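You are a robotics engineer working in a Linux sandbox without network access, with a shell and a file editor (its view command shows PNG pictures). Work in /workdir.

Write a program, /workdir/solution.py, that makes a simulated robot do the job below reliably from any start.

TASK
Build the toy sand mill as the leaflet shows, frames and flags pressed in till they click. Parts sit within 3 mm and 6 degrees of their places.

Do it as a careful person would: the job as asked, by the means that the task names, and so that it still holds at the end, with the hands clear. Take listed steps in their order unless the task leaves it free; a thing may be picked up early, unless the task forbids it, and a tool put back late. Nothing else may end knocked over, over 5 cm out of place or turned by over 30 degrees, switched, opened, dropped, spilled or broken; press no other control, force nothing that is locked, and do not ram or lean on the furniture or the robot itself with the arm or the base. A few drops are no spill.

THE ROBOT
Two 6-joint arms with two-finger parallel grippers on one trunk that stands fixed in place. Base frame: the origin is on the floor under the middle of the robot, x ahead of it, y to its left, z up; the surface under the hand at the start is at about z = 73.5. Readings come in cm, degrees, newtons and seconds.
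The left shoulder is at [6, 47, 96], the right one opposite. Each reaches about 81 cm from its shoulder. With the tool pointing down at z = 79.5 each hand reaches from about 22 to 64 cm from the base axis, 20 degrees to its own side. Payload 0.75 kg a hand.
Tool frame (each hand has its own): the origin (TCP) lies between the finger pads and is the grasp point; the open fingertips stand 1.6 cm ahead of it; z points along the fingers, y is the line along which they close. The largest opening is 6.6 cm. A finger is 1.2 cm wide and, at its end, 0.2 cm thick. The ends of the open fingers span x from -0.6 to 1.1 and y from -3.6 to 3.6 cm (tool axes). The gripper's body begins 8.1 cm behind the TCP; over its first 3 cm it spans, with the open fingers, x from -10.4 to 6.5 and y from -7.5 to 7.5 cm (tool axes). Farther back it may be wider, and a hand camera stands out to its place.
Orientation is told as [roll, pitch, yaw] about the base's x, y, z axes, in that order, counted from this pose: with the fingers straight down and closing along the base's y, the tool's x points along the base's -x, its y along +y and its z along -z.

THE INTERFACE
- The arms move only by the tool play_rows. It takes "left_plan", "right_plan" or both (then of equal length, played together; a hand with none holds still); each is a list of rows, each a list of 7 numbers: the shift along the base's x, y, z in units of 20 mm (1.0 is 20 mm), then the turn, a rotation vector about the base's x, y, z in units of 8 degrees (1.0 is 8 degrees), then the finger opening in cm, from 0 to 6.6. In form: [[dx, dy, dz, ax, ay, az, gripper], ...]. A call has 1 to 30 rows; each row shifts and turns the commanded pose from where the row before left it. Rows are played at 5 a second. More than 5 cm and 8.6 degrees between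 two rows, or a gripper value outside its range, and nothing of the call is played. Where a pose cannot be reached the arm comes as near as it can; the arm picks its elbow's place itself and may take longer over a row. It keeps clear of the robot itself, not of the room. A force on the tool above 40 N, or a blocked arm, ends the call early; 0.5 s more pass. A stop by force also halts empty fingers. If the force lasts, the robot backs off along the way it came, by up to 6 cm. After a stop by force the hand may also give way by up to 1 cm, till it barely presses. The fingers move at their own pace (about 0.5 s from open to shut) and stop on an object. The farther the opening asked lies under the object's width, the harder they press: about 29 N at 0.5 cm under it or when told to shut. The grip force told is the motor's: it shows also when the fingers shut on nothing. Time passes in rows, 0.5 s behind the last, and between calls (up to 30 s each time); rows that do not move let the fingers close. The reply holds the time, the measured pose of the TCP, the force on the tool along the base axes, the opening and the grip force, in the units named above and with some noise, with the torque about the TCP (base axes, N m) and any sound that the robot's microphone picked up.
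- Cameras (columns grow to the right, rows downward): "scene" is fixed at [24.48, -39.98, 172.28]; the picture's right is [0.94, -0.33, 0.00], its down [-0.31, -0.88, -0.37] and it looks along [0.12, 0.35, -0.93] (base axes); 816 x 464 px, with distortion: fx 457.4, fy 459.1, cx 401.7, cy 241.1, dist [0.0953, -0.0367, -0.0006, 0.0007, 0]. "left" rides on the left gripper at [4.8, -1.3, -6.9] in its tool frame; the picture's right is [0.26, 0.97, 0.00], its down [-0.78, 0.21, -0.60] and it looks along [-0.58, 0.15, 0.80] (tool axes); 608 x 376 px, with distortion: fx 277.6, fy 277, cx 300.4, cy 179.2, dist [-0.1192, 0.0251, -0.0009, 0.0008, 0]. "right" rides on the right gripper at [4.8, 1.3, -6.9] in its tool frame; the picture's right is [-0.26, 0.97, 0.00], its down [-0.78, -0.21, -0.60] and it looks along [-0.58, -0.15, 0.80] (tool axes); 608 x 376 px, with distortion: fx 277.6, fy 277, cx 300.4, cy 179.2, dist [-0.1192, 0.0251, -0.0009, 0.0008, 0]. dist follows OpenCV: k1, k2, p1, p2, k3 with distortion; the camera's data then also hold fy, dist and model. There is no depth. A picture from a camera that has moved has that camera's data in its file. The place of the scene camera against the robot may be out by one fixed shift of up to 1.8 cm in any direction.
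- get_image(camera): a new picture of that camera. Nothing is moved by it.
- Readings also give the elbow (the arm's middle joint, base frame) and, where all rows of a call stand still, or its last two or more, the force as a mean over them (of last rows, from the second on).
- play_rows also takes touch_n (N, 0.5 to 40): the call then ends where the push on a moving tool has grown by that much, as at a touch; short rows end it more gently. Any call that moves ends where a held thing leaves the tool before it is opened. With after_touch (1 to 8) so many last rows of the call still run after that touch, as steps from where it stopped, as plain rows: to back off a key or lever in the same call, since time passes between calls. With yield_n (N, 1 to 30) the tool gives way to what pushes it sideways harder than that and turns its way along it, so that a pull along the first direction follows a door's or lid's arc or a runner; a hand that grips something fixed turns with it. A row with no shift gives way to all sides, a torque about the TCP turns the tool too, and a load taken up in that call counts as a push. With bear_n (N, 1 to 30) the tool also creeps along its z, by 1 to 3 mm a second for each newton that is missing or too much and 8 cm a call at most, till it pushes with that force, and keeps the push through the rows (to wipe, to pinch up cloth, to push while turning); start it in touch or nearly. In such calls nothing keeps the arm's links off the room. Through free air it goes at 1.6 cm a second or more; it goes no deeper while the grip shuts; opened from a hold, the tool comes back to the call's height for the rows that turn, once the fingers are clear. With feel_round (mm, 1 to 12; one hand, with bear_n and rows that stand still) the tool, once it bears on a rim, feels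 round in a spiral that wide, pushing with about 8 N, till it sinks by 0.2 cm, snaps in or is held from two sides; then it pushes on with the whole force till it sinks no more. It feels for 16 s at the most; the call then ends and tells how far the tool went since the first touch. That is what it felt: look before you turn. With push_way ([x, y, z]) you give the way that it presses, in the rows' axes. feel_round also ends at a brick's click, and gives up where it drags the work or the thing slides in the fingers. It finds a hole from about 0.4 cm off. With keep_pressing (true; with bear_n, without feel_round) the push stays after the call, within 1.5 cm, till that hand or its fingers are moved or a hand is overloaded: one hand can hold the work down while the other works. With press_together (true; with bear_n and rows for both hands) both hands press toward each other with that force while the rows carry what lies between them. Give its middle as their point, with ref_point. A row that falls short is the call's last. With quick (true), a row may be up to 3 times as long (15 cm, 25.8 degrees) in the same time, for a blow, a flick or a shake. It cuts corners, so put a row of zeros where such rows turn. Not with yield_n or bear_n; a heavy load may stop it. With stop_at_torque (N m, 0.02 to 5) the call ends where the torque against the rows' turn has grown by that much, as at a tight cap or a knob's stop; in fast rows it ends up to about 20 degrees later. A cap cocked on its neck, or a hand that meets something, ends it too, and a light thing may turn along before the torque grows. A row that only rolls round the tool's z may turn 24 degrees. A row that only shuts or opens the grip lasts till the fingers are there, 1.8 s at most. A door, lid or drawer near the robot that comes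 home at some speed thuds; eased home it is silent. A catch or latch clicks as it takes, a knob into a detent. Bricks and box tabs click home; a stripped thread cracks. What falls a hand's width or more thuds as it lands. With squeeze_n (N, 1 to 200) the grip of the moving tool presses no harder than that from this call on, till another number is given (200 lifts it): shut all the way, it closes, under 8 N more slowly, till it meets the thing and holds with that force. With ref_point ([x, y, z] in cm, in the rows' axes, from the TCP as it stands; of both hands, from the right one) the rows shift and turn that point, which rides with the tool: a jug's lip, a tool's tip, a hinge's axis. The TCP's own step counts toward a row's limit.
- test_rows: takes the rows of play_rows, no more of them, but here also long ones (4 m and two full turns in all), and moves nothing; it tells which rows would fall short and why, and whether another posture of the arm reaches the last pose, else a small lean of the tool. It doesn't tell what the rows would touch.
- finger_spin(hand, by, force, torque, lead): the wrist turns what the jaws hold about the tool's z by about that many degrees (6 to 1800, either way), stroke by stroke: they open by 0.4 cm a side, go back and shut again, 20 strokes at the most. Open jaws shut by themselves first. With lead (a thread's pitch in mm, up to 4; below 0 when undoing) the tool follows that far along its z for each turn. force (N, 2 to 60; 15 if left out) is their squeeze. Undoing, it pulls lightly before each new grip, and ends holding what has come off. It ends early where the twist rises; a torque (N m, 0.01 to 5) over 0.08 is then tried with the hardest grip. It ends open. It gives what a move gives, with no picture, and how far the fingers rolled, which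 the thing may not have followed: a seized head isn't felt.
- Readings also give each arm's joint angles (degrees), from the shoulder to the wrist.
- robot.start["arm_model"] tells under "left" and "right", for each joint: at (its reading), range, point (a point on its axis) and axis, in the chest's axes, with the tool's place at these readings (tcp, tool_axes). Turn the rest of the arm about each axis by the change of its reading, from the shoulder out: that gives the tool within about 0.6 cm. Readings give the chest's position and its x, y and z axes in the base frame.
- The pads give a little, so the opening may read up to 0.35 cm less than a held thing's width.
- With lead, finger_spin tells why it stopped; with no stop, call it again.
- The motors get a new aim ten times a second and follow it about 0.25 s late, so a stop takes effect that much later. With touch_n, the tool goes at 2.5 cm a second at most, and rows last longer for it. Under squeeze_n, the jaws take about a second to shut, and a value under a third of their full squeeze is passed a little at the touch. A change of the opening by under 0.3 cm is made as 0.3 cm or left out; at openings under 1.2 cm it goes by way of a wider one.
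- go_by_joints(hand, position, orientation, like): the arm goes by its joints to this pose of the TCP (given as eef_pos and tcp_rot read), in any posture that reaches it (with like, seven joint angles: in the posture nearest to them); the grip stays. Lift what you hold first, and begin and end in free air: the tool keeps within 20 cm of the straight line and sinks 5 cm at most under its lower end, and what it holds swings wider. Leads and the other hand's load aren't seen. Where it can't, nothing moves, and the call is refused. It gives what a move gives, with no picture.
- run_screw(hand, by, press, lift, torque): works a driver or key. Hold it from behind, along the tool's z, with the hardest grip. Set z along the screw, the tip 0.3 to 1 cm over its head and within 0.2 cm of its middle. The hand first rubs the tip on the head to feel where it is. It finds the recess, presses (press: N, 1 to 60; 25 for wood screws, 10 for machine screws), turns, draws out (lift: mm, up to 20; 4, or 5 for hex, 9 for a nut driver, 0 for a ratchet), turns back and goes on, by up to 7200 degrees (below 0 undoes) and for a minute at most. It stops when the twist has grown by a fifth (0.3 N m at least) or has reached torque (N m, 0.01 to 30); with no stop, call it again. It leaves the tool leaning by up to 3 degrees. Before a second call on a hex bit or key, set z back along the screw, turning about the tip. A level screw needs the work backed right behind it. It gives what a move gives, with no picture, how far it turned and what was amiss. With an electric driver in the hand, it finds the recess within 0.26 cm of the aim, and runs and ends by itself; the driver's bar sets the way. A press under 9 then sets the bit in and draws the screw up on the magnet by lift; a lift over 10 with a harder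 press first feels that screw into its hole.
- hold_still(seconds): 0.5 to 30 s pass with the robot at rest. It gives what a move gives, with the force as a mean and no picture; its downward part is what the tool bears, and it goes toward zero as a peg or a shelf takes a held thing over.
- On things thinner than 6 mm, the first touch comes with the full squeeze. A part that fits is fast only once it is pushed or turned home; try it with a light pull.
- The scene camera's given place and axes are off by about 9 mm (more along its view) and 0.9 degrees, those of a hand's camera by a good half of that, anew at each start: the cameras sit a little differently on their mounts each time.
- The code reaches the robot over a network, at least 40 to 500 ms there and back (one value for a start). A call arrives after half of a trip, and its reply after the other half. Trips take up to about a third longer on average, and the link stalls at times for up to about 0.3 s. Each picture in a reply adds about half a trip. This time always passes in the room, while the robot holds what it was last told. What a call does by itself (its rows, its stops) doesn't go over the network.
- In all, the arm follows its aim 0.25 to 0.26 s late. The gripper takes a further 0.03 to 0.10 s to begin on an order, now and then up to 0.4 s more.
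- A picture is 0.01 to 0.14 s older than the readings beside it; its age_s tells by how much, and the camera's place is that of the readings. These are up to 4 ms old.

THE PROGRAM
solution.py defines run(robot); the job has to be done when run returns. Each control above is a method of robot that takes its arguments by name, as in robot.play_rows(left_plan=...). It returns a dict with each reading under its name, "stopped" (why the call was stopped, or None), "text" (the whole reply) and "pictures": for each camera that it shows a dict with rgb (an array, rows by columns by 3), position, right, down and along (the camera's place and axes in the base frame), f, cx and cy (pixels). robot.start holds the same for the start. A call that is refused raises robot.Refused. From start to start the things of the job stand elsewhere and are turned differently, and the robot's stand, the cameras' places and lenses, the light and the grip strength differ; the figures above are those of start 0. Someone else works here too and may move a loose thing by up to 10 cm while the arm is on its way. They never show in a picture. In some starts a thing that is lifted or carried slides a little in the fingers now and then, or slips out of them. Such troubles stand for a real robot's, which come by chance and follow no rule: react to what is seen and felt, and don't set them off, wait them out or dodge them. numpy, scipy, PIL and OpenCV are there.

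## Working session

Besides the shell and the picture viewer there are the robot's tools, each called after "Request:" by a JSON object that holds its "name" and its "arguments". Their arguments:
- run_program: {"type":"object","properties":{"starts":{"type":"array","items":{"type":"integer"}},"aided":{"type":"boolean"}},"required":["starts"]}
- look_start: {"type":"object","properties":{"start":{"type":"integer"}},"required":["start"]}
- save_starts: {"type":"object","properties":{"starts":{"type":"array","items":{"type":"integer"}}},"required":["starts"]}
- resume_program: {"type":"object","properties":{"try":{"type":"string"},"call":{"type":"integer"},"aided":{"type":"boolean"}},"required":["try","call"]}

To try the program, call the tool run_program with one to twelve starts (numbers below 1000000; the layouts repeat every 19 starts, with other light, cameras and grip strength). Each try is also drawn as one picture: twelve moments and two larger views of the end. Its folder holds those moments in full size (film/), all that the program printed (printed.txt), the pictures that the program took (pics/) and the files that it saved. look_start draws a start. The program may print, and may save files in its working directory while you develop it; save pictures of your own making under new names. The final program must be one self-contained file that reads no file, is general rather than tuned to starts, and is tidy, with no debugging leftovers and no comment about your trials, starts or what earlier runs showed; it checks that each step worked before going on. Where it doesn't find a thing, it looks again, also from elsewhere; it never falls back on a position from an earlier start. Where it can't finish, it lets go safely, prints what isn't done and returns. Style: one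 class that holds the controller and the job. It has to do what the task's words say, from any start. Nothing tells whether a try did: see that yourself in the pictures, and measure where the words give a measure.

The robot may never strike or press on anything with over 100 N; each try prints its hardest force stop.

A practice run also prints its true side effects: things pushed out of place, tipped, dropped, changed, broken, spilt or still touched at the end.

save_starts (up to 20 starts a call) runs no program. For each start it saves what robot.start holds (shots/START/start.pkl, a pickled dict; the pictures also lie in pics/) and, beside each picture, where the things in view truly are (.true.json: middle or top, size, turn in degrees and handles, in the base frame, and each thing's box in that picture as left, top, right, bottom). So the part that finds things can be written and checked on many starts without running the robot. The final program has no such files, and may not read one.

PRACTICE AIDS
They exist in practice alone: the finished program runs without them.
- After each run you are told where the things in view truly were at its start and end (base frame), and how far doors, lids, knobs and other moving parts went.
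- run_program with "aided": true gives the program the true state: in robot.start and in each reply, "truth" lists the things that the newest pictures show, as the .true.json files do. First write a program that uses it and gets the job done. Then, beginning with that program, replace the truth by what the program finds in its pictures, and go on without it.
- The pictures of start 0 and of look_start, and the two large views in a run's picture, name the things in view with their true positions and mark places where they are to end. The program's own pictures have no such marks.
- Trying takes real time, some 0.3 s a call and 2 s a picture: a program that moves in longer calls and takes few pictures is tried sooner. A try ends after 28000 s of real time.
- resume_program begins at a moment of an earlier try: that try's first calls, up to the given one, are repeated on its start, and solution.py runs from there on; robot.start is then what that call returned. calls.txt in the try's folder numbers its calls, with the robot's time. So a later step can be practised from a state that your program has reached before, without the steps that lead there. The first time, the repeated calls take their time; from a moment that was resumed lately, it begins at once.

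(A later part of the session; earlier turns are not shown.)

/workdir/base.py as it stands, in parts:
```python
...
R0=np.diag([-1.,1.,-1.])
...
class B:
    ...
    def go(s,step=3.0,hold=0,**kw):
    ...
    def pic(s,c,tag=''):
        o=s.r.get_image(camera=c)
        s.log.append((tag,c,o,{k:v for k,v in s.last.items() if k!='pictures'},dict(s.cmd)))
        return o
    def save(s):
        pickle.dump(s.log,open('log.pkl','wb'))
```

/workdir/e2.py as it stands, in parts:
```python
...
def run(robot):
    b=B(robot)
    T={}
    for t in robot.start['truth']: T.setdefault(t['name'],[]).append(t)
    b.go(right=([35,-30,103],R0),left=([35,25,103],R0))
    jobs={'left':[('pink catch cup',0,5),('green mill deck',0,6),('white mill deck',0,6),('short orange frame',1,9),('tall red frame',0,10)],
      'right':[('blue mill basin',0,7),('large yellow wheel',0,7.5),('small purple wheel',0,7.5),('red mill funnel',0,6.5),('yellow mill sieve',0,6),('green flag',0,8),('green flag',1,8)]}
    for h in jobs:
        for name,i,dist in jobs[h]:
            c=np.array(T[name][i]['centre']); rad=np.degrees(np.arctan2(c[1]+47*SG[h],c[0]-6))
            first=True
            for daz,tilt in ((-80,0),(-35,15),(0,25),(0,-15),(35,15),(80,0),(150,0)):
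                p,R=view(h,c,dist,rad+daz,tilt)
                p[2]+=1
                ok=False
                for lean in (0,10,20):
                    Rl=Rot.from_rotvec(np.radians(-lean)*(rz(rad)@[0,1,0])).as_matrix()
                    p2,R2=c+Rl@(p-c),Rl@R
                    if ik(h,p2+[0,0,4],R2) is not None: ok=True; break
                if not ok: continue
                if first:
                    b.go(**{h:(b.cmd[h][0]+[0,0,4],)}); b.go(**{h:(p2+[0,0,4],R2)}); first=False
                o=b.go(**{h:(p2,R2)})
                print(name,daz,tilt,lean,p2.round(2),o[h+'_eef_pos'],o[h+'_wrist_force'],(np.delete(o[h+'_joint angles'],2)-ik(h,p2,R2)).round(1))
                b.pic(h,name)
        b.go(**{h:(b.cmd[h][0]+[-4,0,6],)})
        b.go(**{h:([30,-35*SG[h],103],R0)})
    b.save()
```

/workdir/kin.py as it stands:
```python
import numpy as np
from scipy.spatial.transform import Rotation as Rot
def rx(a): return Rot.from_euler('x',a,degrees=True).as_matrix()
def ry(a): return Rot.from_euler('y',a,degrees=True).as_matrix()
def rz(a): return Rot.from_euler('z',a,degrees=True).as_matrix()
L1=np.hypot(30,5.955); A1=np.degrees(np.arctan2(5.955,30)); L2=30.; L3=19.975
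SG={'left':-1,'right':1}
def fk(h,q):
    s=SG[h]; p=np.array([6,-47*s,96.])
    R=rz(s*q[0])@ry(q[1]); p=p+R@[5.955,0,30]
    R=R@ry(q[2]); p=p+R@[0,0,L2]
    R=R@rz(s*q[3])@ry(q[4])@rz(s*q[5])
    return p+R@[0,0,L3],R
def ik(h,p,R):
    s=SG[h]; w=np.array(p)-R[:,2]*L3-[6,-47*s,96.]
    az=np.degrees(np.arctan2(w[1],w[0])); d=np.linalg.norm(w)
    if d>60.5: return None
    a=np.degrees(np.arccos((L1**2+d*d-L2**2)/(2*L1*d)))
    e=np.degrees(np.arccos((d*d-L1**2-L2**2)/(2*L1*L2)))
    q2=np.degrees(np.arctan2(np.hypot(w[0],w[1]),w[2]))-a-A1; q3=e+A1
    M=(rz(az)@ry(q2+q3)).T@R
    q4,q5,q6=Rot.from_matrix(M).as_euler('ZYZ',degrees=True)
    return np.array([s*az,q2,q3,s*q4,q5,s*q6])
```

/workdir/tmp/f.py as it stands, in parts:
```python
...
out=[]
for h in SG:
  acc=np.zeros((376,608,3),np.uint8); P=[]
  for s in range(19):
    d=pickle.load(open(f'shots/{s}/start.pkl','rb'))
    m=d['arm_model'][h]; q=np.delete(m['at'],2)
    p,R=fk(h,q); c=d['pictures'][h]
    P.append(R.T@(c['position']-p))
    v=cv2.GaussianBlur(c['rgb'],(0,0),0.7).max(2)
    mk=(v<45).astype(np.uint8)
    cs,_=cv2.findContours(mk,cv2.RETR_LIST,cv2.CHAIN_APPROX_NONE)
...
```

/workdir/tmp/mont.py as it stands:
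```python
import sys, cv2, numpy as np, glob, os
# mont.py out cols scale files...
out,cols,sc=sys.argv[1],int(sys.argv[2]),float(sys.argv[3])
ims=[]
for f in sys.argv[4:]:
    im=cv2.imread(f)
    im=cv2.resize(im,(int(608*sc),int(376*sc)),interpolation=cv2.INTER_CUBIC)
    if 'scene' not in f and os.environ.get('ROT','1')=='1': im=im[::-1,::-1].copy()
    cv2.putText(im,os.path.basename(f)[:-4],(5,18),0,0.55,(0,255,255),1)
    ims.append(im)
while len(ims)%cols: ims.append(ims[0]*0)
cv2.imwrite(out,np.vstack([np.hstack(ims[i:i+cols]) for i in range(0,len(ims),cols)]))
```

```bash
cd /workdir; head -44 runs/004_start14/printed.txt | cut -c1-170; grep -n STOP runs/004_start6/printed.txt; ls -la --time-style=full-iso runs/004_start6/pics | sed -n '10p;$p'; ls -la --time-style=full-iso runs/004_start14/pics | sed -n '10p;$p'
```

```text
pink catch cup -80 0 0 [45.13 13.78 81.3 ] [45.2, 13.77, 81.66] [-0.1, -0.1, 2.1] [-0.3  0.6 -1.7  1.   2.3 -0.7]
pink catch cup -35 15 0 [43.54 15.21 80.68] [43.12, 15.44, 79.72] [8.3, -6.0, -3.7] [-0.4  1.4 -0.5  1.3  1.5 -1.6]
pink catch cup 0 25 0 [41.46 14.79 80.09] [41.15, 15.09, 79.35] [6.3, -5.3, -4.6] [-0.5  0.6  0.3  3.1  0.1 -3.3]
pink catch cup 0 -15 0 [43.91 12.57 81.58] [43.64, 12.94, 81.59] [-8.7, 7.8, 0.5] [-0.4 -1.2  2.3  0.7 -1.1 -0.1]
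pink catch cup 35 15 0 [41.24 12.68 80.68] [40.79, 13.07, 79.78] [5.9, -7.9, -5.2] [ 0.   0.6  0.9  0.  -0.5  0.2]
pink catch cup 80 0 0 [42.82 11.23 81.3 ] [42.36, 11.56, 81.27] [-6.6, 6.0, 1.9] [ 0.4 -0.8  1.7 -0.9 -0.6  0.4]
pink catch cup 150 0 0 [44.73 10.63 81.3 ] [44.24, 10.86, 81.24] [-8.2, 7.6, 1.2] [ 0.6 -0.2  0.4 -1.2  0.9  0.8]
green mill deck -80 0 0 [38.16 29.96 82.  ] [43.5, 14.32, 81.85] [1.3, -1.1, 2.7] [ 13.5  21.6 -38.4  -0.7  18.5 258.7]
green mill deck -35 15 0 [35.95 31.28 81.25] [43.34, 14.35, 81.51] [2.3, -2.1, 1.2] [ 19.8  28.2 -52.7 -22.5  35.1 238.7]
green mill deck 0 25 0 [33.6  30.3  80.55] [43.33, 14.5, 81.15] [4.0, -4.3, 0.4] [  9.7  32.3 -65.4   0.3  59.5 175.3]
green mill deck 0 -15 0 [36.99 28.25 82.34] [45.65, 13.15, 83.88] [-22.5, 17.4, 6.5] [  8.   42.3 -81.9   3.8  47.8 174.6]
green mill deck 35 15 0 [33.83 27.76 81.25] [45.12, 13.52, 81.22] [15.6, -12.7, -3.2] [  -1.7   57.1 -104.9   26.1   81.9  111.7]
green mill deck 80 0 0 [36.02 26.42 82.  ] [45.02, 13.68, 81.08] [13.0, -11.1, -3.0] [  4.7  50.2 -88.8   3.9  64.2  91.8]
green mill deck 150 0 0 [38.41 26.16 82.  ] [45.14, 13.88, 80.97] [16.4, -13.4, -3.4] [  6.   46.9 -82.9   4.3  61.5  23.4]
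white mill deck -80 0 0 [49.74 42.7  81.1 ] [45.25, 13.91, 81.02] [16.9, -13.4, -3.3] [ 33.   37.8 -69.    4.3  56.5 257.5]
white mill deck -35 15 0 [47.19 43.06 80.35] [45.25, 14.11, 81.04] [17.5, -14.5, -4.5] [ 37.7  42.9 -82.  -14.1  73.3 232.4]
white mill deck 0 25 0 [45.41 41.24 79.65] [45.18, 14.18, 80.94] [17.4, -13.5, -3.4] [ 29.9  47.1 -95.2   4.5  97.7 175. ]
white mill deck 0 -15 0 [49.33 40.67 81.44] [45.92, 13.92, 83.83] [-23.2, 17.4, 5.2] [ 29.2  29.6 -60.2   6.2  39.8 175.2]
white mill deck 35 15 0 [46.6  38.99 80.35] [46.07, 13.78, 84.61] [15.0, -11.0, -2.0] [ 21.5  43.4 -90.2  24.8  79.4 118. ]
white mill deck 80 0 0 [49.14 38.61 81.1 ] [45.97, 13.87, 84.49] [16.0, -13.1, -2.4] [ 26.5  35.2 -70.9   6.1  58.7  92.6]
white mill deck 150 0 0 [51.45 39.3  81.1 ] [45.97, 13.88, 84.52] [16.6, -13.3, -2.0] [ 27.9  31.7 -64.6   6.1  55.8  24. ]
short orange frame -80 0 0 [54.3  17.67 88.5 ] [45.97, 14.17, 83.76] [15.6, -13.2, -1.4] [  5.8  13.5 -14.1   6.4  22.9 257.6]
short orange frame -35 15 0 [51.11 19.83 87.38] [45.91, 14.53, 83.59] [16.6, -13.2, -3.4] [  9.1  28.1 -43.6  -4.7  47.9 222.9]
short orange frame 0 25 0 [47.51 18.56 86.33] [45.9, 14.52, 83.6] [13.2, -10.1, -2.7] [  2.   37.5 -64.7   7.3  73.9 175.1]
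short orange frame 0 -15 10 [50.92 16.23 88.73] [46.2, 14.41, 84.9] [-13.7, 9.1, -0.2] [  1.9  12.9 -14.7   7.5  18.5 175.1]
short orange frame 35 15 0 [47.63 14.75 87.38] [45.91, 14.63, 83.48] [18.7, -13.0, -2.3] [ -5.3  29.3 -45.5  19.7  49.6 127.4]
short orange frame 80 0 0 [50.8  12.55 88.5 ] [45.94, 14.77, 83.49] [17.3, -12.7, -3.0] [-1.6 11.6 -9.6  7.7 20.4 92.1]
short orange frame 150 0 10 [52.89 12.96 88.82] [46.0, 14.83, 83.54] [13.2, -9.2, -3.2] [ -0.4  17.4 -20.4   8.5  35.4  23.5]
tall red frame -80 0 0 [53.46 35.67 90.6 ] [46.01, 14.95, 83.26] [9.5, -6.1, -0.3] [ 22.2  29.4 -37.1   8.2  28.9 258.6]
tall red frame -35 15 0 [49.36 36.93 89.35] [45.73, 15.34, 82.4] [16.6, -11.5, -3.0] [ 26.7  40.9 -57.5  -4.3  47.9 226.6]
tall red frame 0 25 0 [45.94 34.42 88.18] [45.68, 15.34, 82.35] [16.0, -10.6, -3.0] [ 17.6  49.4 -75.2   9.1  71.6 175.1]
tall red frame 0 -15 0 [52.24 32.44 91.17] [46.23, 15.32, 83.8] [-13.5, 9.9, 1.0] [ 17.   18.6 -19.    9.9   7.2 175. ]
tall red frame 35 15 0 [47.31 30.4  89.35] [46.06, 15.48, 82.7] [13.4, -9.1, -1.5] [  7.8  42.5 -60.9  23.5  50.7 123.6]
tall red frame 80 0 0 [51.39 29.09 90.6 ] [46.06, 15.48, 82.7] [13.1, -8.3, -1.9] [ 12.8  29.5 -35.9  10.2  28.4  91. ]
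tall red frame 150 0 0 [55.37 29.62 90.6 ] [46.17, 15.61, 82.7] [13.1, -9.7, -1.2] [ 14.6  22.  -22.7  10.4  22.9  23.2]
blue mill basin -80 0 20 [50.86 -2.54 81.67] [50.71, -2.68, 81.86] [1.6, 0.7, 2.9] [ 0.1 -0.3  0.2 -0.5  0.7  0.4]
blue mill basin -35 15 0 [50.66 -2.75 81.43] [50.45, -3.08, 81.08] [-4.4, -4.6, 1.9] [-0.2 -0.8  2.1  0.3 -0.9  0.1]
blue mill basin 0 25 0 [50.99 -5.7  80.61] [50.6, -6.08, 78.78] [11.4, 9.5, -4.6] [-0.1  1.8 -0.4  0.2  0.7 -0.3]
blue mill basin 35 15 0 [53.9  -6.28 81.43] [53.65, -6.51, 81.0] [-13.2, -9.8, 1.3] [-0.1  0.7 -0.7  0.4  1.4  0.2]
blue mill basin 80 0 20 [54.12 -6.1  81.67] [53.65, -6.6, 79.69] [15.7, 11.8, -4.3] [-0.3  2.4 -1.3  0.9  2.1 -0.4]
blue mill basin 150 0 20 [55.08 -3.6  82.54] [54.99, -4.02, 82.13] [-13.2, -11.6, -0.7] [-0.2  1.2 -1.9 -0.2  2.5  0.4]
large yellow wheel -80 0 0 [ 29.93 -24.66  86.6 ] [50.64, -7.42, 83.35] [-0.3, 0.0, 3.2] [  -2.4   40.1  -59.3    3.6    3.3 -260.1]
large yellow wheel -35 15 0 [ 27.43 -26.67  85.67] [50.64, -7.44, 83.3] [-0.2, -0.1, 2.5] [ -10.3   48.9  -74.9   22.5   18.9 -237.5]
large yellow wheel 0 25 0 [ 27.56 -29.85  84.79] [50.57, -7.44, 83.2] [0.6, 0.6, 2.0] [   2.3   56.4  -89.2    2.9   41.9 -175.5]
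29:STOP stopped in row 2 (left hand): the force on the tool passed its limit at 40 N (the readings are from after the stop); the commanded pose is now the measured one
-rw-r--r-- 1 agent agent    279 1970-01-01 00:00:00.000000000 +0000 006_left.json
-rw-r--r-- 1 agent agent 271894 1970-01-01 00:00:00.000000000 +0000 223_right.png
-rw-r--r-- 1 agent agent    277 1970-01-01 00:00:00.000000000 +0000 006_left.json
-rw-r--r-- 1 agent agent 354894 1970-01-01 00:00:00.000000000 +0000 217_right.png
```

```bash
cd /workdir; cat >> base.py <<'E'
    def goj(s,h,p,R,g=None,hold=0,**kw):
        q1=ik(h,p,R); return s.goq(h,q1,g,hold,**kw)
    def goq(s,h,q1,g=None,hold=0,n=1,**kw):
        q0=ik(h,*s.cmd[h]); g=s.g[h] if g is None else g
        while True:
            P=[fk(h,q0+(q1-q0)*t) for t in np.linspace(0,1,n+1)]
            rows=[[*((b[0]-a[0])/2),*(np.degrees(Rot.from_matrix(b[1]@a[1].T).as_rotvec())/8),g] for a,b in zip(P,P[1:])]
            A=np.array(rows)
            if np.linalg.norm(A[:,:3],axis=1).max()<1.6 and np.linalg.norm(A[:,3:6],axis=1).max()<1.05: break
            n+=1
        rows=A.tolist()+[[0]*6+[g]]*hold
        for i in range(0,len(rows),30):
            s.last=s.r.play_rows(**{h+'_plan':rows[i:i+30]},**kw)
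            if s.last['stopped']: print('STOP',s.last['stopped']); raise SystemExit
        s.cmd[h]=P[-1]; s.g[h]=g
        return s.last
E
python3 - <<'E'
s=open('e2.py').read()
s=s.replace("b.go(**{h:(p2+[0,0,4],R2)})","b.goj(h,p2+[0,0,4],R2)").replace("o=b.go(**{h:(p2,R2)})","o=b.goj(h,p2,R2)").replace("b.go(**{h:([30,-35*SG[h],103],R0)})","b.goj(h,[30,-35*SG[h],103],R0)")
s=s.replace("print(name,","print(file=F,*(name,").replace(".round(1))\n",".round(1)))\n").replace("    b=B(robot)","    b=B(robot); F=open('out.txt','w')")
s=s.replace("('pink catch cup',0,5),('green mill deck',0,6),('white mill deck',0,6),('short orange frame',1,9),('tall red frame',0,10)","('short orange frame',1,10),('tall red frame',0,10),('white mill deck',0,8),('green mill deck',0,8),('pink catch cup',0,6)")
s=s.replace("    b.save()","""    for h in SG:
        b.goj(h,[45,-12*SG[h],95],rz(45*SG[h])@ry(-20)@R0)
        for g in (6.6,5,3.5,2,0):
            b.goj(h,*b.cmd[h],g,4); b.pic(h,'fingers')
        b.goj(h,[30,-35*SG[h],103],R0,6.6)
    b.goj('left',[38,8,100],rz(-70)@ry(-40)@R0)
    for az in (0,45,90,135,180):
        b.goj('right',[38,-9,91],rz(az)@R0,3.0); b.pic('left','other')
    b.save(); F.close()""")
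open('e2.py','w').write(s)
E
cat base.py kin.py e2.py > solution.py
```

```text
(no output)
```

Request:
{"name": "run_program", "arguments": {"starts": [14], "aided": true}}

```text
start 14: the program ran to its end; ended at 313 s after 232 calls; force stops 0; side effects: none; picture: runs/005_start14/film.png
truly, at the start (base frame, cm): blue mill basin middle [54.8, -2.2, 74.3], turned 158.0 degrees; pink catch cup middle [44.2, 12.3, 75.3], turned -45.0 degrees; large yellow wheel middle [31.9, -26.4, 78.1], turned -79.0 degrees; green mill deck middle [37.4, 28.0, 75.0], turned -94.0 degrees; small purple wheel middle [41.2, -24.5, 77.4], turned -79.0 degrees; white mill deck middle [49.8, 40.6, 74.1], turned 167.0 degrees; red mill funnel middle [36.1, -46.2, 75.4], turned 21.0 degrees; yellow mill sieve middle [50.3, -41.3, 75.3], turned -180.0 degrees; tall red frame middle [53.0, 32.2, 79.6], turned -90.0 degrees; tall red frame middle [53.0, 20.6, 79.6], turned -90.0 degrees; short orange frame middle [53.0, 26.4, 78.5], turned -90.0 degrees; short orange frame middle [53.0, 14.8, 78.5], turned -90.0 degrees; green flag middle [64.7, -22.0, 73.9], turned -88.0 degrees; green flag middle [41.5, -33.3, 74.8], turned -86.0 degrees; frame board middle [44.0, 23.5, 74.5], turned -90.0 degrees; wheel board middle [42.1, -29.2, 76.0], turned -79.0 degrees
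truly, at the end (base frame, cm): blue mill basin middle [54.8, -2.2, 74.3], turned 158.0 degrees; pink catch cup middle [44.2, 12.3, 75.3], turned -45.0 degrees; large yellow wheel middle [31.9, -26.4, 78.1], turned -79.0 degrees; green mill deck middle [37.4, 28.0, 75.0], turned -94.0 degrees; small purple wheel middle [41.2, -24.5, 77.4], turned -79.0 degrees; white mill deck middle [49.8, 40.6, 74.1], turned 167.0 degrees; red mill funnel middle [36.1, -46.2, 75.4], turned 21.0 degrees; yellow mill sieve middle [50.3, -41.3, 75.3], turned -180.0 degrees; tall red frame middle [53.0, 32.2, 79.6], turned -90.0 degrees; tall red frame middle [53.0, 20.6, 79.6], turned -90.0 degrees; short orange frame middle [53.0, 26.4, 78.5], turned -90.0 degrees; short orange frame middle [53.0, 14.8, 78.5], turned -90.0 degrees; green flag middle [64.7, -22.0, 73.9], turned -88.0 degrees; green flag middle [41.5, -33.3, 74.8], turned -86.0 degrees; wheel board middle [42.1, -29.2, 76.0], turned -79.0 degrees; frame board middle [44.0, 23.5, 74.5], turned -90.0 degrees
```

```bash
cd /workdir; ls runs/005_start14/pics/*.png | xargs -n1 basename | tr '\n' ' '; cut -d'[' -f1 runs/005_start14/out.txt | tr '\n' ';'
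```

```text
000_left.png 000_right.png 000_scene.png 006_left.png 008_left.png 011_left.png 013_left.png 015_left.png 018_left.png 020_left.png 025_left.png 027_left.png 030_left.png 032_left.png 034_left.png 037_left.png 039_left.png 044_left.png 046_left.png 049_left.png 051_left.png 053_left.png 056_left.png 058_left.png 064_left.png 066_left.png 069_left.png 071_left.png 073_left.png 076_left.png 078_left.png 083_left.png 085_left.png 088_left.png 090_left.png 092_left.png 095_left.png 097_left.png 104_right.png 107_right.png 109_right.png 111_right.png 113_right.png 116_right.png 121_right.png 123_right.png 125_right.png 127_right.png 130_right.png 132_right.png 134_right.png 139_right.png 141_right.png 143_right.png 145_right.png 148_right.png 150_right.png 152_right.png 158_right.png 160_right.png 162_right.png 164_right.png 167_right.png 169_right.png 171_right.png 176_right.png 178_right.png 180_right.png 182_right.png 184_right.png 187_right.png 189_right.png 193_right.png 196_right.png 198_right.png 200_right.png 202_right.png 204_right.png 206_right.png 211_right.png 213_right.png 215_right.png 217_right.png 219_right.png 221_right.png 224_right.png 229_left.png 231_left.png 234_left.png 236_left.png 238_left.png 242_right.png 244_right.png 247_right.png 249_right.png 251_right.png 255_left.png 257_left.png 260_left.png 262_left.png 264_left.png short orange frame -80 0 0 ;short orange frame -35 15 0 ;short orange frame 0 25 0 ;short orange frame 0 -15 10 ;short orange frame 35 15 0 ;short orange frame 80 0 0 ;short orange frame 150 0 10 ;tall red frame -80 0 0 ;tall red frame -35 15 0 ;tall red frame 0 25 0 ;tall red frame 0 -15 0 ;tall red frame 35 15 0 ;tall red frame 80 0 0 ;tall red frame 150 0 0 ;white mill deck -80 0 0 ;white mill deck -35 15 0 ;white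 mill deck 0 25 0 ;white mill deck 0 -15 0 ;white mill deck 35 15 0 ;white mill deck 80 0 0 ;white mill deck 150 0 0 ;green mill deck -80 0 0 ;green mill deck -35 15 0 ;green mill deck 0 25 0 ;green mill deck 0 -15 0 ;green mill deck 35 15 0 ;green mill deck 80 0 0 ;green mill deck 150 0 0 ;pink catch cup -80 0 0 ;pink catch cup -35 15 0 ;pink catch cup 0 25 0 ;pink catch cup 0 -15 0 ;pink catch cup 35 15 0 ;pink catch cup 80 0 0 ;pink catch cup 150 0 0 ;blue mill basin -80 0 20 ;blue mill basin -35 15 0 ;blue mill basin 0 25 0 ;blue mill basin 35 15 0 ;blue mill basin 80 0 20 ;blue mill basin 150 0 20 ;large yellow wheel -80 0 0 ;large yellow wheel -35 15 0 ;large yellow wheel 0 25 0 ;large yellow wheel 0 -15 0 ;large yellow wheel 35 15 0 ;large yellow wheel 80 0 0 ;large yellow wheel 150 0 0 ;small purple wheel -80 0 0 ;small purple wheel -35 15 0 ;small purple wheel 0 25 0 ;small purple wheel 0 -15 0 ;small purple wheel 35 15 0 ;small purple wheel 80 0 0 ;small purple wheel 150 0 0 ;red mill funnel -80 0 0 ;red mill funnel -35 15 0 ;red mill funnel 0 25 0 ;red mill funnel 0 -15 0 ;red mill funnel 35 15 0 ;red mill funnel 80 0 0 ;red mill funnel 150 0 0 ;yellow mill sieve -80 0 0 ;yellow mill sieve -35 15 0 ;yellow mill sieve 0 25 0 ;yellow mill sieve 0 -15 0 ;yellow mill sieve 35 15 0 ;yellow mill sieve 80 0 0 ;yellow mill sieve 150 0 0 ;green flag -80 0 10 ;green flag -35 15 0 ;green flag 0 25 0 ;green flag 0 -15 20 ;green flag 35 15 0 ;green flag 80 0 10 ;green flag 150 0 20 ;green flag -80 0 0 ;green flag -35 15 0 ;green flag 0 25 0 ;green flag 0 -15 0 ;green flag 35 15 0 ;green flag 80 0 0 ;green flag 150 0 0 ;
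```

```bash
cd /workdir; cat > tmp/cr2.py <<'E'
import sys,pickle,cv2,numpy as np
L=pickle.load(open(sys.argv[1]+'/log.pkl','rb'))
cols,size=int(sys.argv[2]),int(sys.argv[3])
ims=[]
for i in map(int,sys.argv[4:]):
    tag,c,o,last,cmd=L[i]
    im=o['pictures'][c]['rgb'][:,:,::-1]
    ts=[t for t in o['truth'] if t['name']==tag and 'box' in t]
    if ts:
        t=min(ts,key=lambda t:abs(t['box'][0]+t['box'][2]-608)+abs(t['box'][1]+t['box'][3]-200)); b=t['box']
        cx,cy,h=(b[0]+b[2])/2,(b[1]+b[3])/2,max(b[2]-b[0],b[3]-b[1])/2+8
    else:
        p=o['pictures'][c]; ts=[t for t in o['truth'] if t['name']==tag]
        X=[np.array([p['right'],p['down'],p['along']])@(np.array(t['centre'])-p['position']) for t in ts]
        k=int(np.argmin([np.hypot(x[0]/x[2],x[1]/x[2]+.2) for x in X])); x=X[k]
        cx,cy=300+277*x[0]/x[2],179+277*x[1]/x[2]; h=277*max(ts[k]['size'])/x[2]/2+22
    s=size/2/h
    im=cv2.warpAffine(im,np.array([[-s,0,size/2+cx*s],[0,-s,size/2+cy*s]]),(size,size),flags=cv2.INTER_CUBIC)
    im=(255*(im/255.)**0.8).astype(np.uint8)
    cv2.putText(im,str(i),(5,14),0,0.5,(0,255,255),1); ims.append(im)
while len(ims)%cols: ims.append(ims[0]*0)
cv2.imwrite('tmp/m.png',np.vstack([np.hstack(ims[i:i+cols]) for i in range(0,len(ims),cols)]))
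E
python3 tmp/cr2.py runs/005_start14 4 380 1 2 8 9 14 17 21 24 23 30 35 39; cp tmp/m.png tmp/m1.png; python3 tmp/cr2.py runs/005_start14 4 380 42 46 49 53 55 57 60 64 67 70 77 81; python3 -c "
import pickle
L=pickle.load(open('runs/005_start14/log.pkl','rb')); print(L[3][2]['truth'][:2])"
```

```text
[{'name': 'blue mill basin', 'centre': [54.8, -2.2, 74.3], 'size': [17.0, 12.0, 1.6], 'yaw': 158.0, 'tilt': 0, 'foot_top_z': [73.5, 75.1]}, {'name': 'pink catch cup', 'centre': [44.2, 12.3, 75.3], 'size': [4.2, 4.2, 1.8], 'yaw': -45.0, 'tilt': 0, 'foot_top_z': [74.4, 76.2]}]
```

View /workdir/tmp/m1.png

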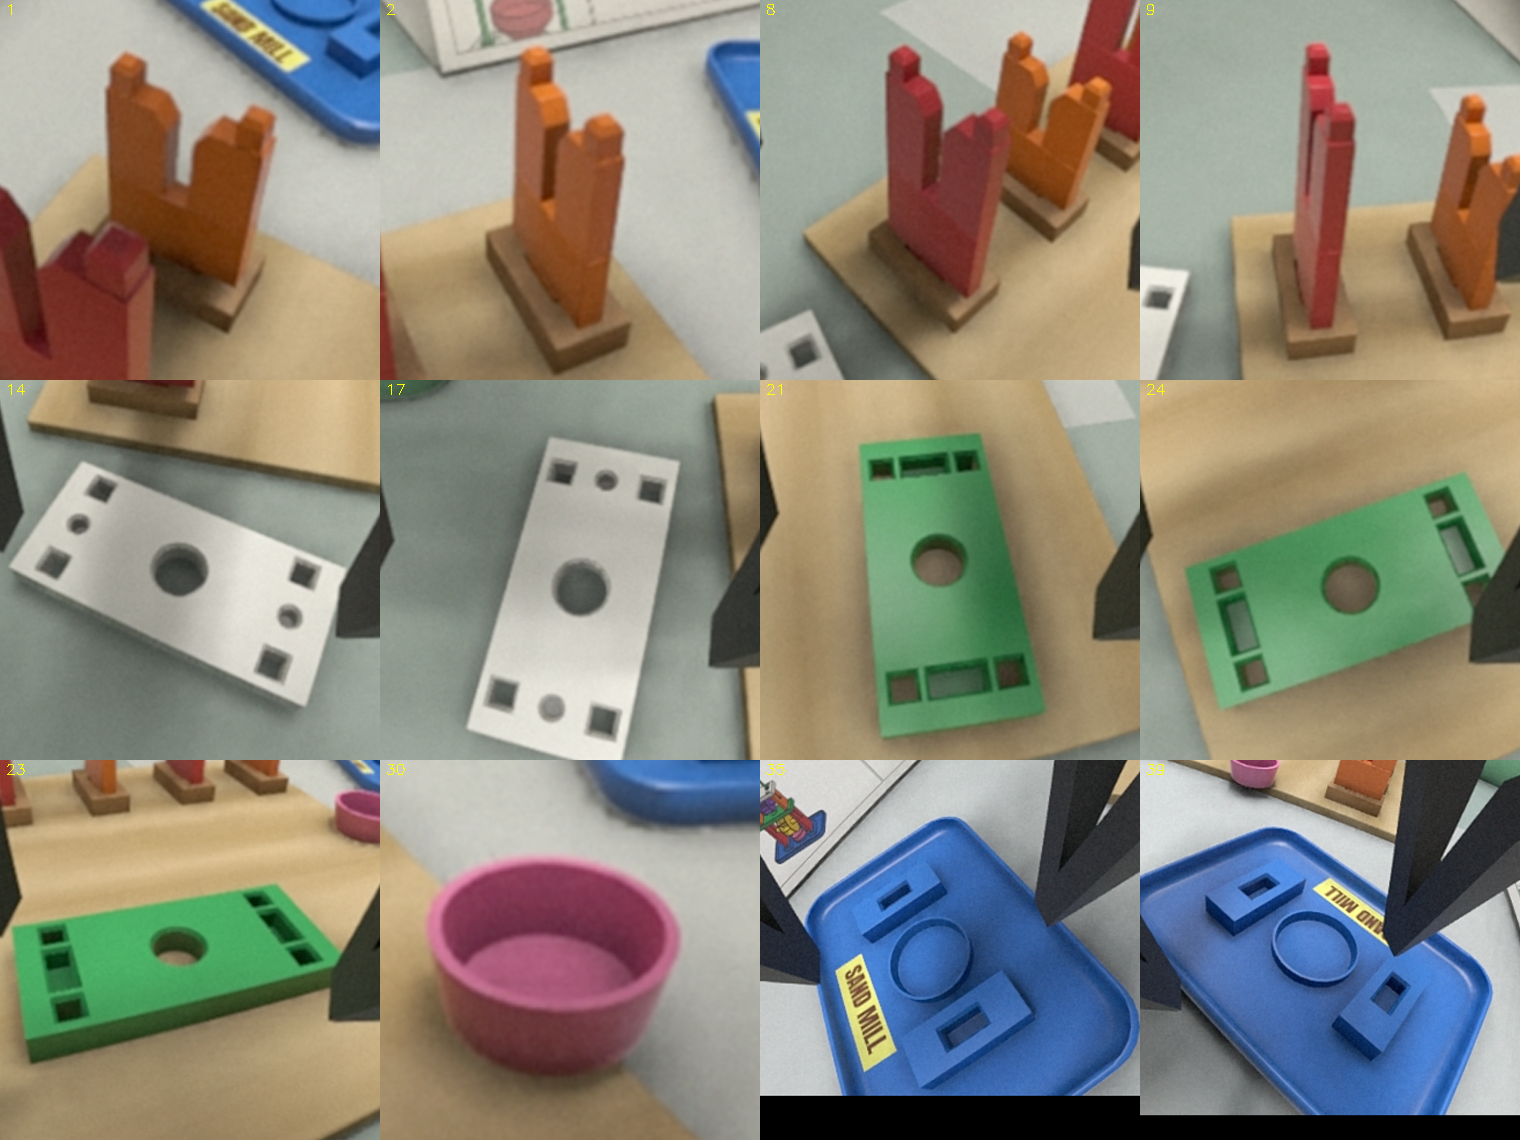

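View /workdir/tmp/m.png

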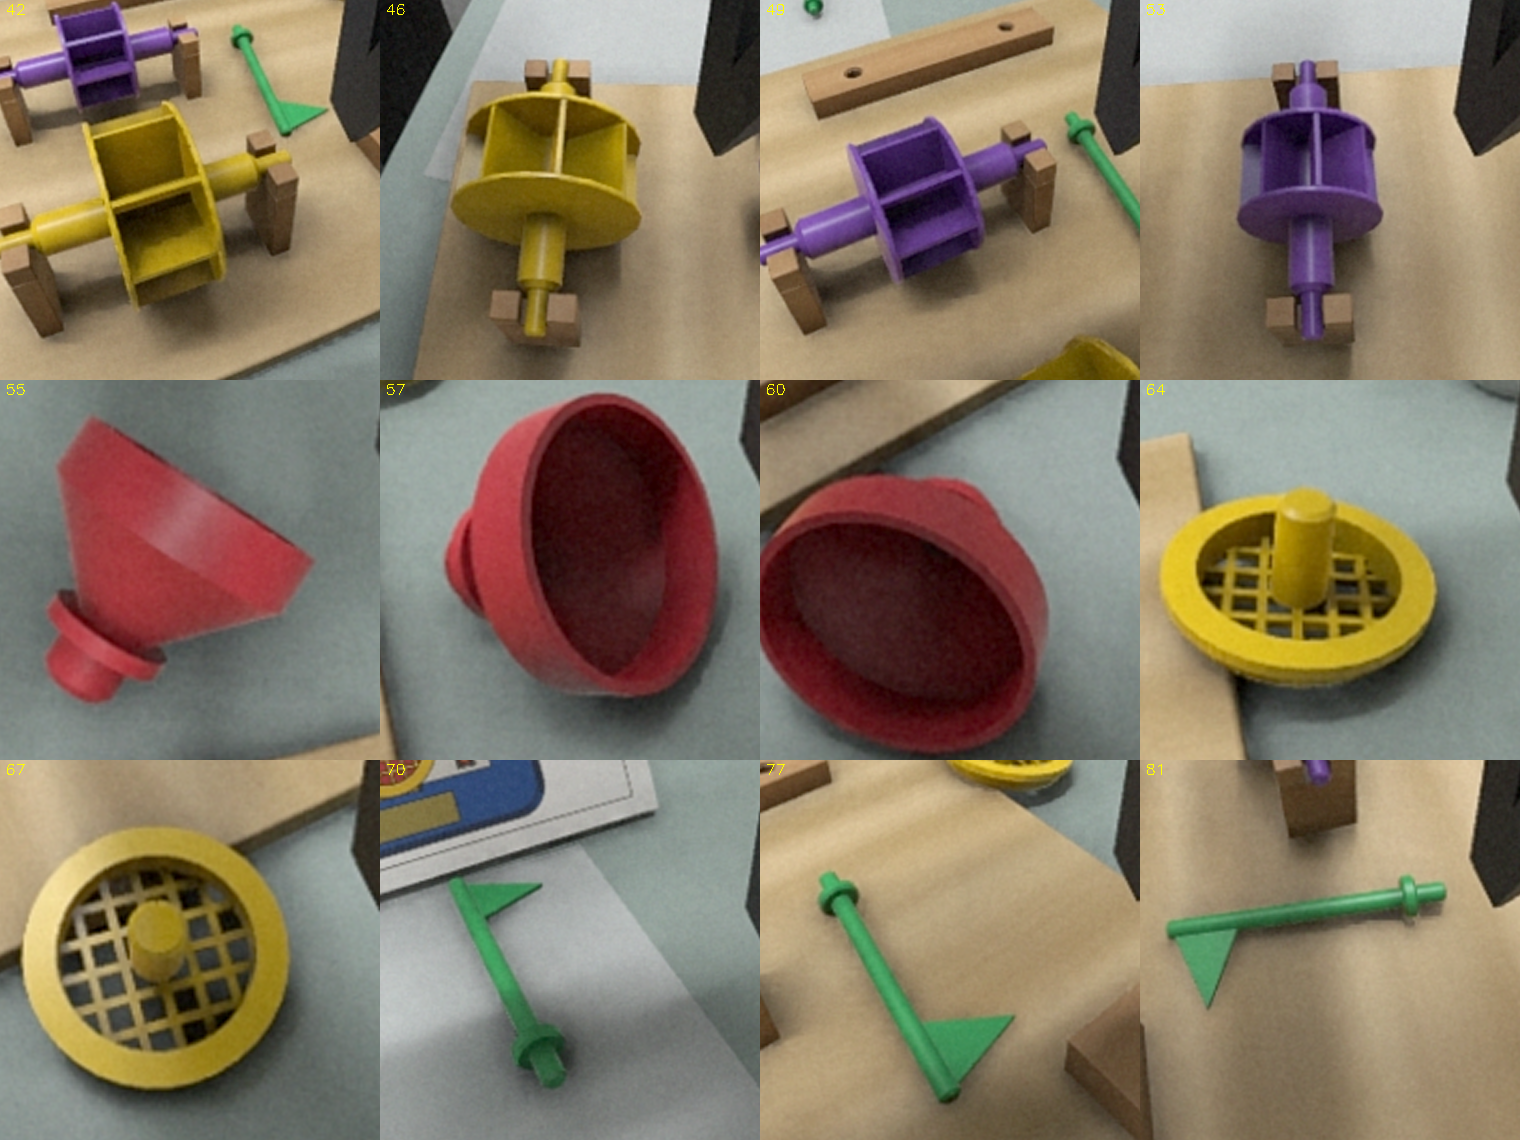

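```bash
cd /workdir; P=runs/005_start14/pics; python3 tmp/mont.py tmp/m.png 3 0.9 $P/242_right.png $P/249_right.png $P/251_right.png $P/255_left.png $P/260_left.png $P/264_left.png; python3 -c "
import cv2,numpy as np
im=cv2.imread('tmp/m.png'); cv2.imwrite('tmp/m.png',(255*(im/255.)**.6).astype(np.uint8))"
```

```text
(no output)
```

View /workdir/tmp/m.png

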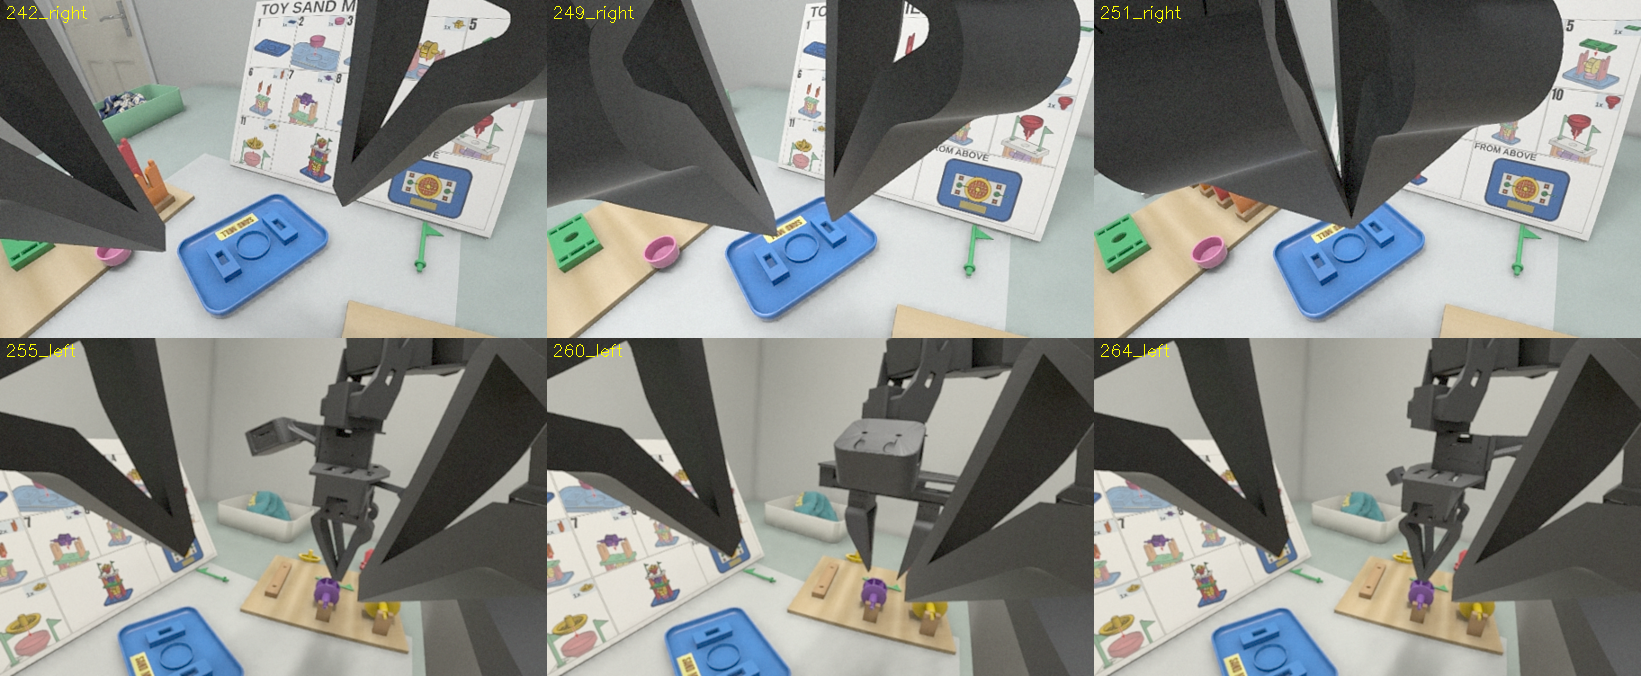

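```bash
cd /workdir; cat > e3.py <<'E'
def run(robot):
    b=B(robot); D=[]
    for h in SG: b.cmd[h]=(b.cmd[h][0],R0)
    b.go(right=([35,-30,103],R0),left=([35,25,103],R0))
    h='left'
    q0=ik(h,[38,3,90],rz(-55)@ry(-20)@R0)
    def rec(tag,q):
        o=b.last; D.append((tag,q.copy(),np.delete(o[h+'_joint angles'],2),o[h+'_eef_pos'],o[h+'_tcp_rot'],o[h+'_wrist_force'],o[h+'_moment'],o['time']))
    b.goq(h,q0); rec('go',q0)
    for t in (1,2,4):
        b.last=robot.hold_still(seconds=t); rec('hold',q0)
    q=q0.copy()
    for j in range(6):
        st=[0.25,0.6,0.6,0.8,0.6,0.8][j]
        for d in [1]*7+[-1]*12+[1]*5:
            q[j]+=d*st; b.goq(h,q); rec(j,q)
    pickle.dump(D,open('log.pkl','wb'))
E
cat base.py kin.py e3.py > solution.py
```

```text
(no output)
```

Request:
{"name": "run_program", "arguments": {"starts": [1,2]}}

```text
start 1: the program ran to its end; ended at 123 s after 149 calls; force stops 0; side effects: none; picture: runs/006_start1/film.png
truly, at the start (base frame, cm): blue mill basin middle [49.7, -7.0, 74.3], turned -28.0 degrees; pink catch cup middle [45.9, 7.3, 75.3], turned 28.0 degrees; large yellow wheel middle [40.3, -26.7, 78.1], turned -93.0 degrees; green mill deck middle [38.9, 18.4, 75.0], turned 139.0 degrees; small purple wheel middle [49.8, -27.2, 77.4], turned -93.0 degrees; white mill deck middle [50.5, 26.0, 75.0], turned -99.0 degrees; red mill funnel middle [40.6, -38.5, 77.2], turned -93.0 degrees; yellow mill sieve middle [59.1, -43.1, 75.7], turned 49.0 degrees; tall red frame middle [58.0, 27.2, 79.6], turned -90.0 degrees; tall red frame middle [58.0, 15.6, 79.6], turned -90.0 degrees; short orange frame middle [58.0, 21.4, 78.5], turned -90.0 degrees; short orange frame middle [58.0, 9.8,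 78.5], turned -90.0 degrees; green flag middle [64.2, -31.4, 74.8], turned -176.0 degrees; green flag middle [48.1, -50.0, 73.9], turned -139.0 degrees; wheel board middle [49.5, -32.0, 76.0], turned -93.0 degrees; frame board middle [49.0, 18.5, 74.5], turned -90.0 degrees
truly, at the end (base frame, cm): blue mill basin middle [49.7, -7.0, 74.3], turned -28.0 degrees; pink catch cup middle [45.9, 7.3, 75.3], turned 28.0 degrees; large yellow wheel middle [40.3, -26.7, 78.1], turned -93.0 degrees; green mill deck middle [38.9, 18.4, 75.0], turned 139.0 degrees; small purple wheel middle [49.8, -27.2, 77.4], turned -93.0 degrees; white mill deck middle [50.5, 26.0, 75.0], turned -99.0 degrees; red mill funnel middle [40.6, -38.5, 77.2], turned -93.0 degrees; yellow mill sieve middle [59.1, -43.1, 75.7], turned 49.0 degrees; tall red frame middle [58.0, 27.2, 79.6], turned -90.0 degrees; tall red frame middle [58.0, 15.6, 79.6], turned -90.0 degrees; short orange frame middle [58.0, 21.4, 78.5], turned -90.0 degrees; short orange frame middle [58.0, 9.8, 78.5], turned -90.0 degrees; green flag middle [64.2, -31.4, 74.8], turned -176.0 degrees; green flag middle [48.1, -50.0, 73.9], turned -139.0 degrees; frame board middle [49.0, 18.5, 74.5], turned -90.0 degrees; wheel board middle [49.5, -32.0, 76.0], turned -93.0 degrees

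start 2: the program ran to its end; ended at 137 s after 149 calls; force stops 0; side effects: none; picture: runs/006_start2/film.png
truly, at the start (base frame, cm): blue mill basin middle [44.5, -6.4, 74.3], turned 162.0 degrees; pink catch cup middle [33.0, 9.0, 75.3], turned 155.0 degrees; large yellow wheel middle [33.0, -30.3, 78.1], turned -84.0 degrees; green mill deck middle [31.7, 23.7, 75.0], turned -93.0 degrees; small purple wheel middle [42.5, -29.4, 77.4], turned -84.0 degrees; white mill deck middle [40.7, 23.2, 75.0], turned -93.0 degrees; red mill funnel middle [53.6, -46.7, 76.0], turned -107.0 degrees; yellow mill sieve middle [41.0, -47.9, 75.3], turned -84.0 degrees; tall red frame middle [50.9, 26.8, 79.6], turned -93.0 degrees; tall red frame middle [50.2, 15.2, 79.6], turned -93.0 degrees; short orange frame middle [50.5, 21.0, 78.5], turned -93.0 degrees; short orange frame middle [49.9, 9.4, 78.5], turned -93.0 degrees; green flag middle [55.8, -22.4, 74.3], turned 36.0 degrees; green flag middle [49.8, -35.4, 74.8], turned -172.0 degrees; frame board middle [41.4, 18.7, 74.5], turned -93.0 degrees; wheel board middle [42.9, -34.2, 76.0], turned -84.0 degrees
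truly, at the end (base frame, cm): blue mill basin middle [44.5, -6.4, 74.3], turned 162.0 degrees; pink catch cup middle [33.0, 9.0, 75.3], turned 155.0 degrees; large yellow wheel middle [33.0, -30.3, 78.1], turned -84.0 degrees; green mill deck middle [31.7, 23.7, 75.0], turned -93.0 degrees; small purple wheel middle [42.5, -29.4, 77.4], turned -84.0 degrees; white mill deck middle [40.7, 23.2, 75.0], turned -93.0 degrees; red mill funnel middle [53.6, -46.7, 76.0], turned -107.0 degrees; yellow mill sieve middle [41.0, -47.9, 75.3], turned -84.0 degrees; tall red frame middle [50.9, 26.8, 79.6], turned -93.0 degrees; tall red frame middle [50.2, 15.2, 79.6], turned -93.0 degrees; short orange frame middle [50.5, 21.0, 78.5], turned -93.0 degrees; short orange frame middle [49.9, 9.4, 78.5], turned -93.0 degrees; green flag middle [55.8, -22.4, 74.3], turned 36.0 degrees; green flag middle [49.8, -35.4, 74.8], turned -172.0 degrees; frame board middle [41.4, 18.7, 74.5], turned -93.0 degrees; wheel board middle [42.9, -34.2, 76.0], turned -84.0 degrees
```

```bash
cd /workdir; python3 -c "import matplotlib" ; cat > tmp/plot.py <<'E'
import numpy as np, cv2
COL=[(0,0,255),(0,160,0),(255,0,0),(0,160,200),(200,0,200),(160,160,0),(0,0,0)]
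def plot(series,w=700,h=260,title='',dots=True,line=True):
    im=np.full((h,w,3),255,np.uint8)
    X=np.concatenate([s[0] for s in series]);Y=np.concatenate([s[1] for s in series])
    x0,x1,y0,y1=X.min(),X.max(),Y.min(),Y.max()+1e-9
    f=lambda x,y:(int(40+(x-x0)/(x1-x0+1e-9)*(w-50)),int(h-18-(y-y0)/(y1-y0)*(h-34)))
    for y in np.linspace(y0,y1,5):
        cv2.line(im,f(x0,y),f(x1,y),(220,220,220)); cv2.putText(im,'%.2f'%y,(0,f(x0,y)[1]),0,0.35,(0,0,0))
    for x in np.linspace(x0,x1,5): cv2.putText(im,'%.1f'%x,(f(x,y0)[0]-18,h-3),0,0.35,(0,0,0))
    for k,s in enumerate(series):
        P=np.array([f(x,y) for x,y in zip(*s)])
        if line: cv2.polylines(im,[P],False,COL[k%7],1,cv2.LINE_AA)
        if dots:
            for p in P: cv2.circle(im,tuple(map(int,p)),2,COL[k%7],-1)
    cv2.putText(im,title,(50,12),0,0.45,(0,0,0))
    return im
E
cat > tmp/a.py <<'E'
import pickle,numpy as np,cv2
from plot import *
rows=[]
for r in ('006_start1','006_start2'):
    D=pickle.load(open(f'runs/{r}/log.pkl','rb'))
    for d in D[:5]: print(d[0],(d[2]-d[1]).round(2),d[3],d[5],d[7])
    C=np.array([d[1] for d in D]);Q=np.array([d[2] for d in D]);x=np.arange(len(D))
    rows.append(plot([(x,Q[:,j]-C[0,j]) for j in range(6)]+[(x,(C-C[0]).sum(1))],1400,330))
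cv2.imwrite('tmp/m.png',np.vstack(rows))
E
python3 tmp/a.py
```

```text
go [-0.03 -0.34  0.06  0.17  1.97 -0.05] [37.6, 3.48, 90.11] [-5.6, 8.1, 0.5] 4.3
hold [-0.03 -0.24 -0.14  0.17  1.87 -0.05] [37.67, 3.39, 90.07] [-6.5, 7.9, 1.4] 5.9
hold [-0.03 -0.14 -0.24  0.17  1.77 -0.05] [37.7, 3.35, 90.1] [-3.9, 6.9, 0.9] 8.4
hold [-0.03 -0.14 -0.34  0.17  1.77 -0.05] [37.76, 3.31, 90.11] [-3.4, 5.8, -0.2] 13.0
0 [-0.28 -0.14 -0.34  0.37  1.47 -0.45] [37.77, 3.19, 90.16] [-0.1, 0.2, 2.3] 13.8
go [-0.03 -0.34  0.16  0.07  1.77  0.15] [37.61, 3.49, 90.01] [-6.4, 7.9, 0.8] 4.3
hold [-0.03 -0.24  0.06  0.37  1.57 -0.65] [37.62, 3.37, 90.02] [-5.9, 7.8, 0.2] 5.9
hold [-0.03 -0.24 -0.04  0.37  1.57 -0.65] [37.66, 3.33, 90.04] [-5.9, 6.2, 0.2] 8.6
hold [-0.03 -0.14 -0.14  0.37  1.57 -0.65] [37.72, 3.32, 90.05] [-3.3, 4.0, 0.5] 13.2
0 [-0.28 -0.14 -0.14  0.37  1.57 -0.65] [37.73, 3.31, 90.05] [-4.5, 6.7, -0.2] 14.1Traceback (most recent call last):
  File "<string>", line 1, in <module>
    import matplotlib
ModuleNotFoundError: No module named 'matplotlib'
```

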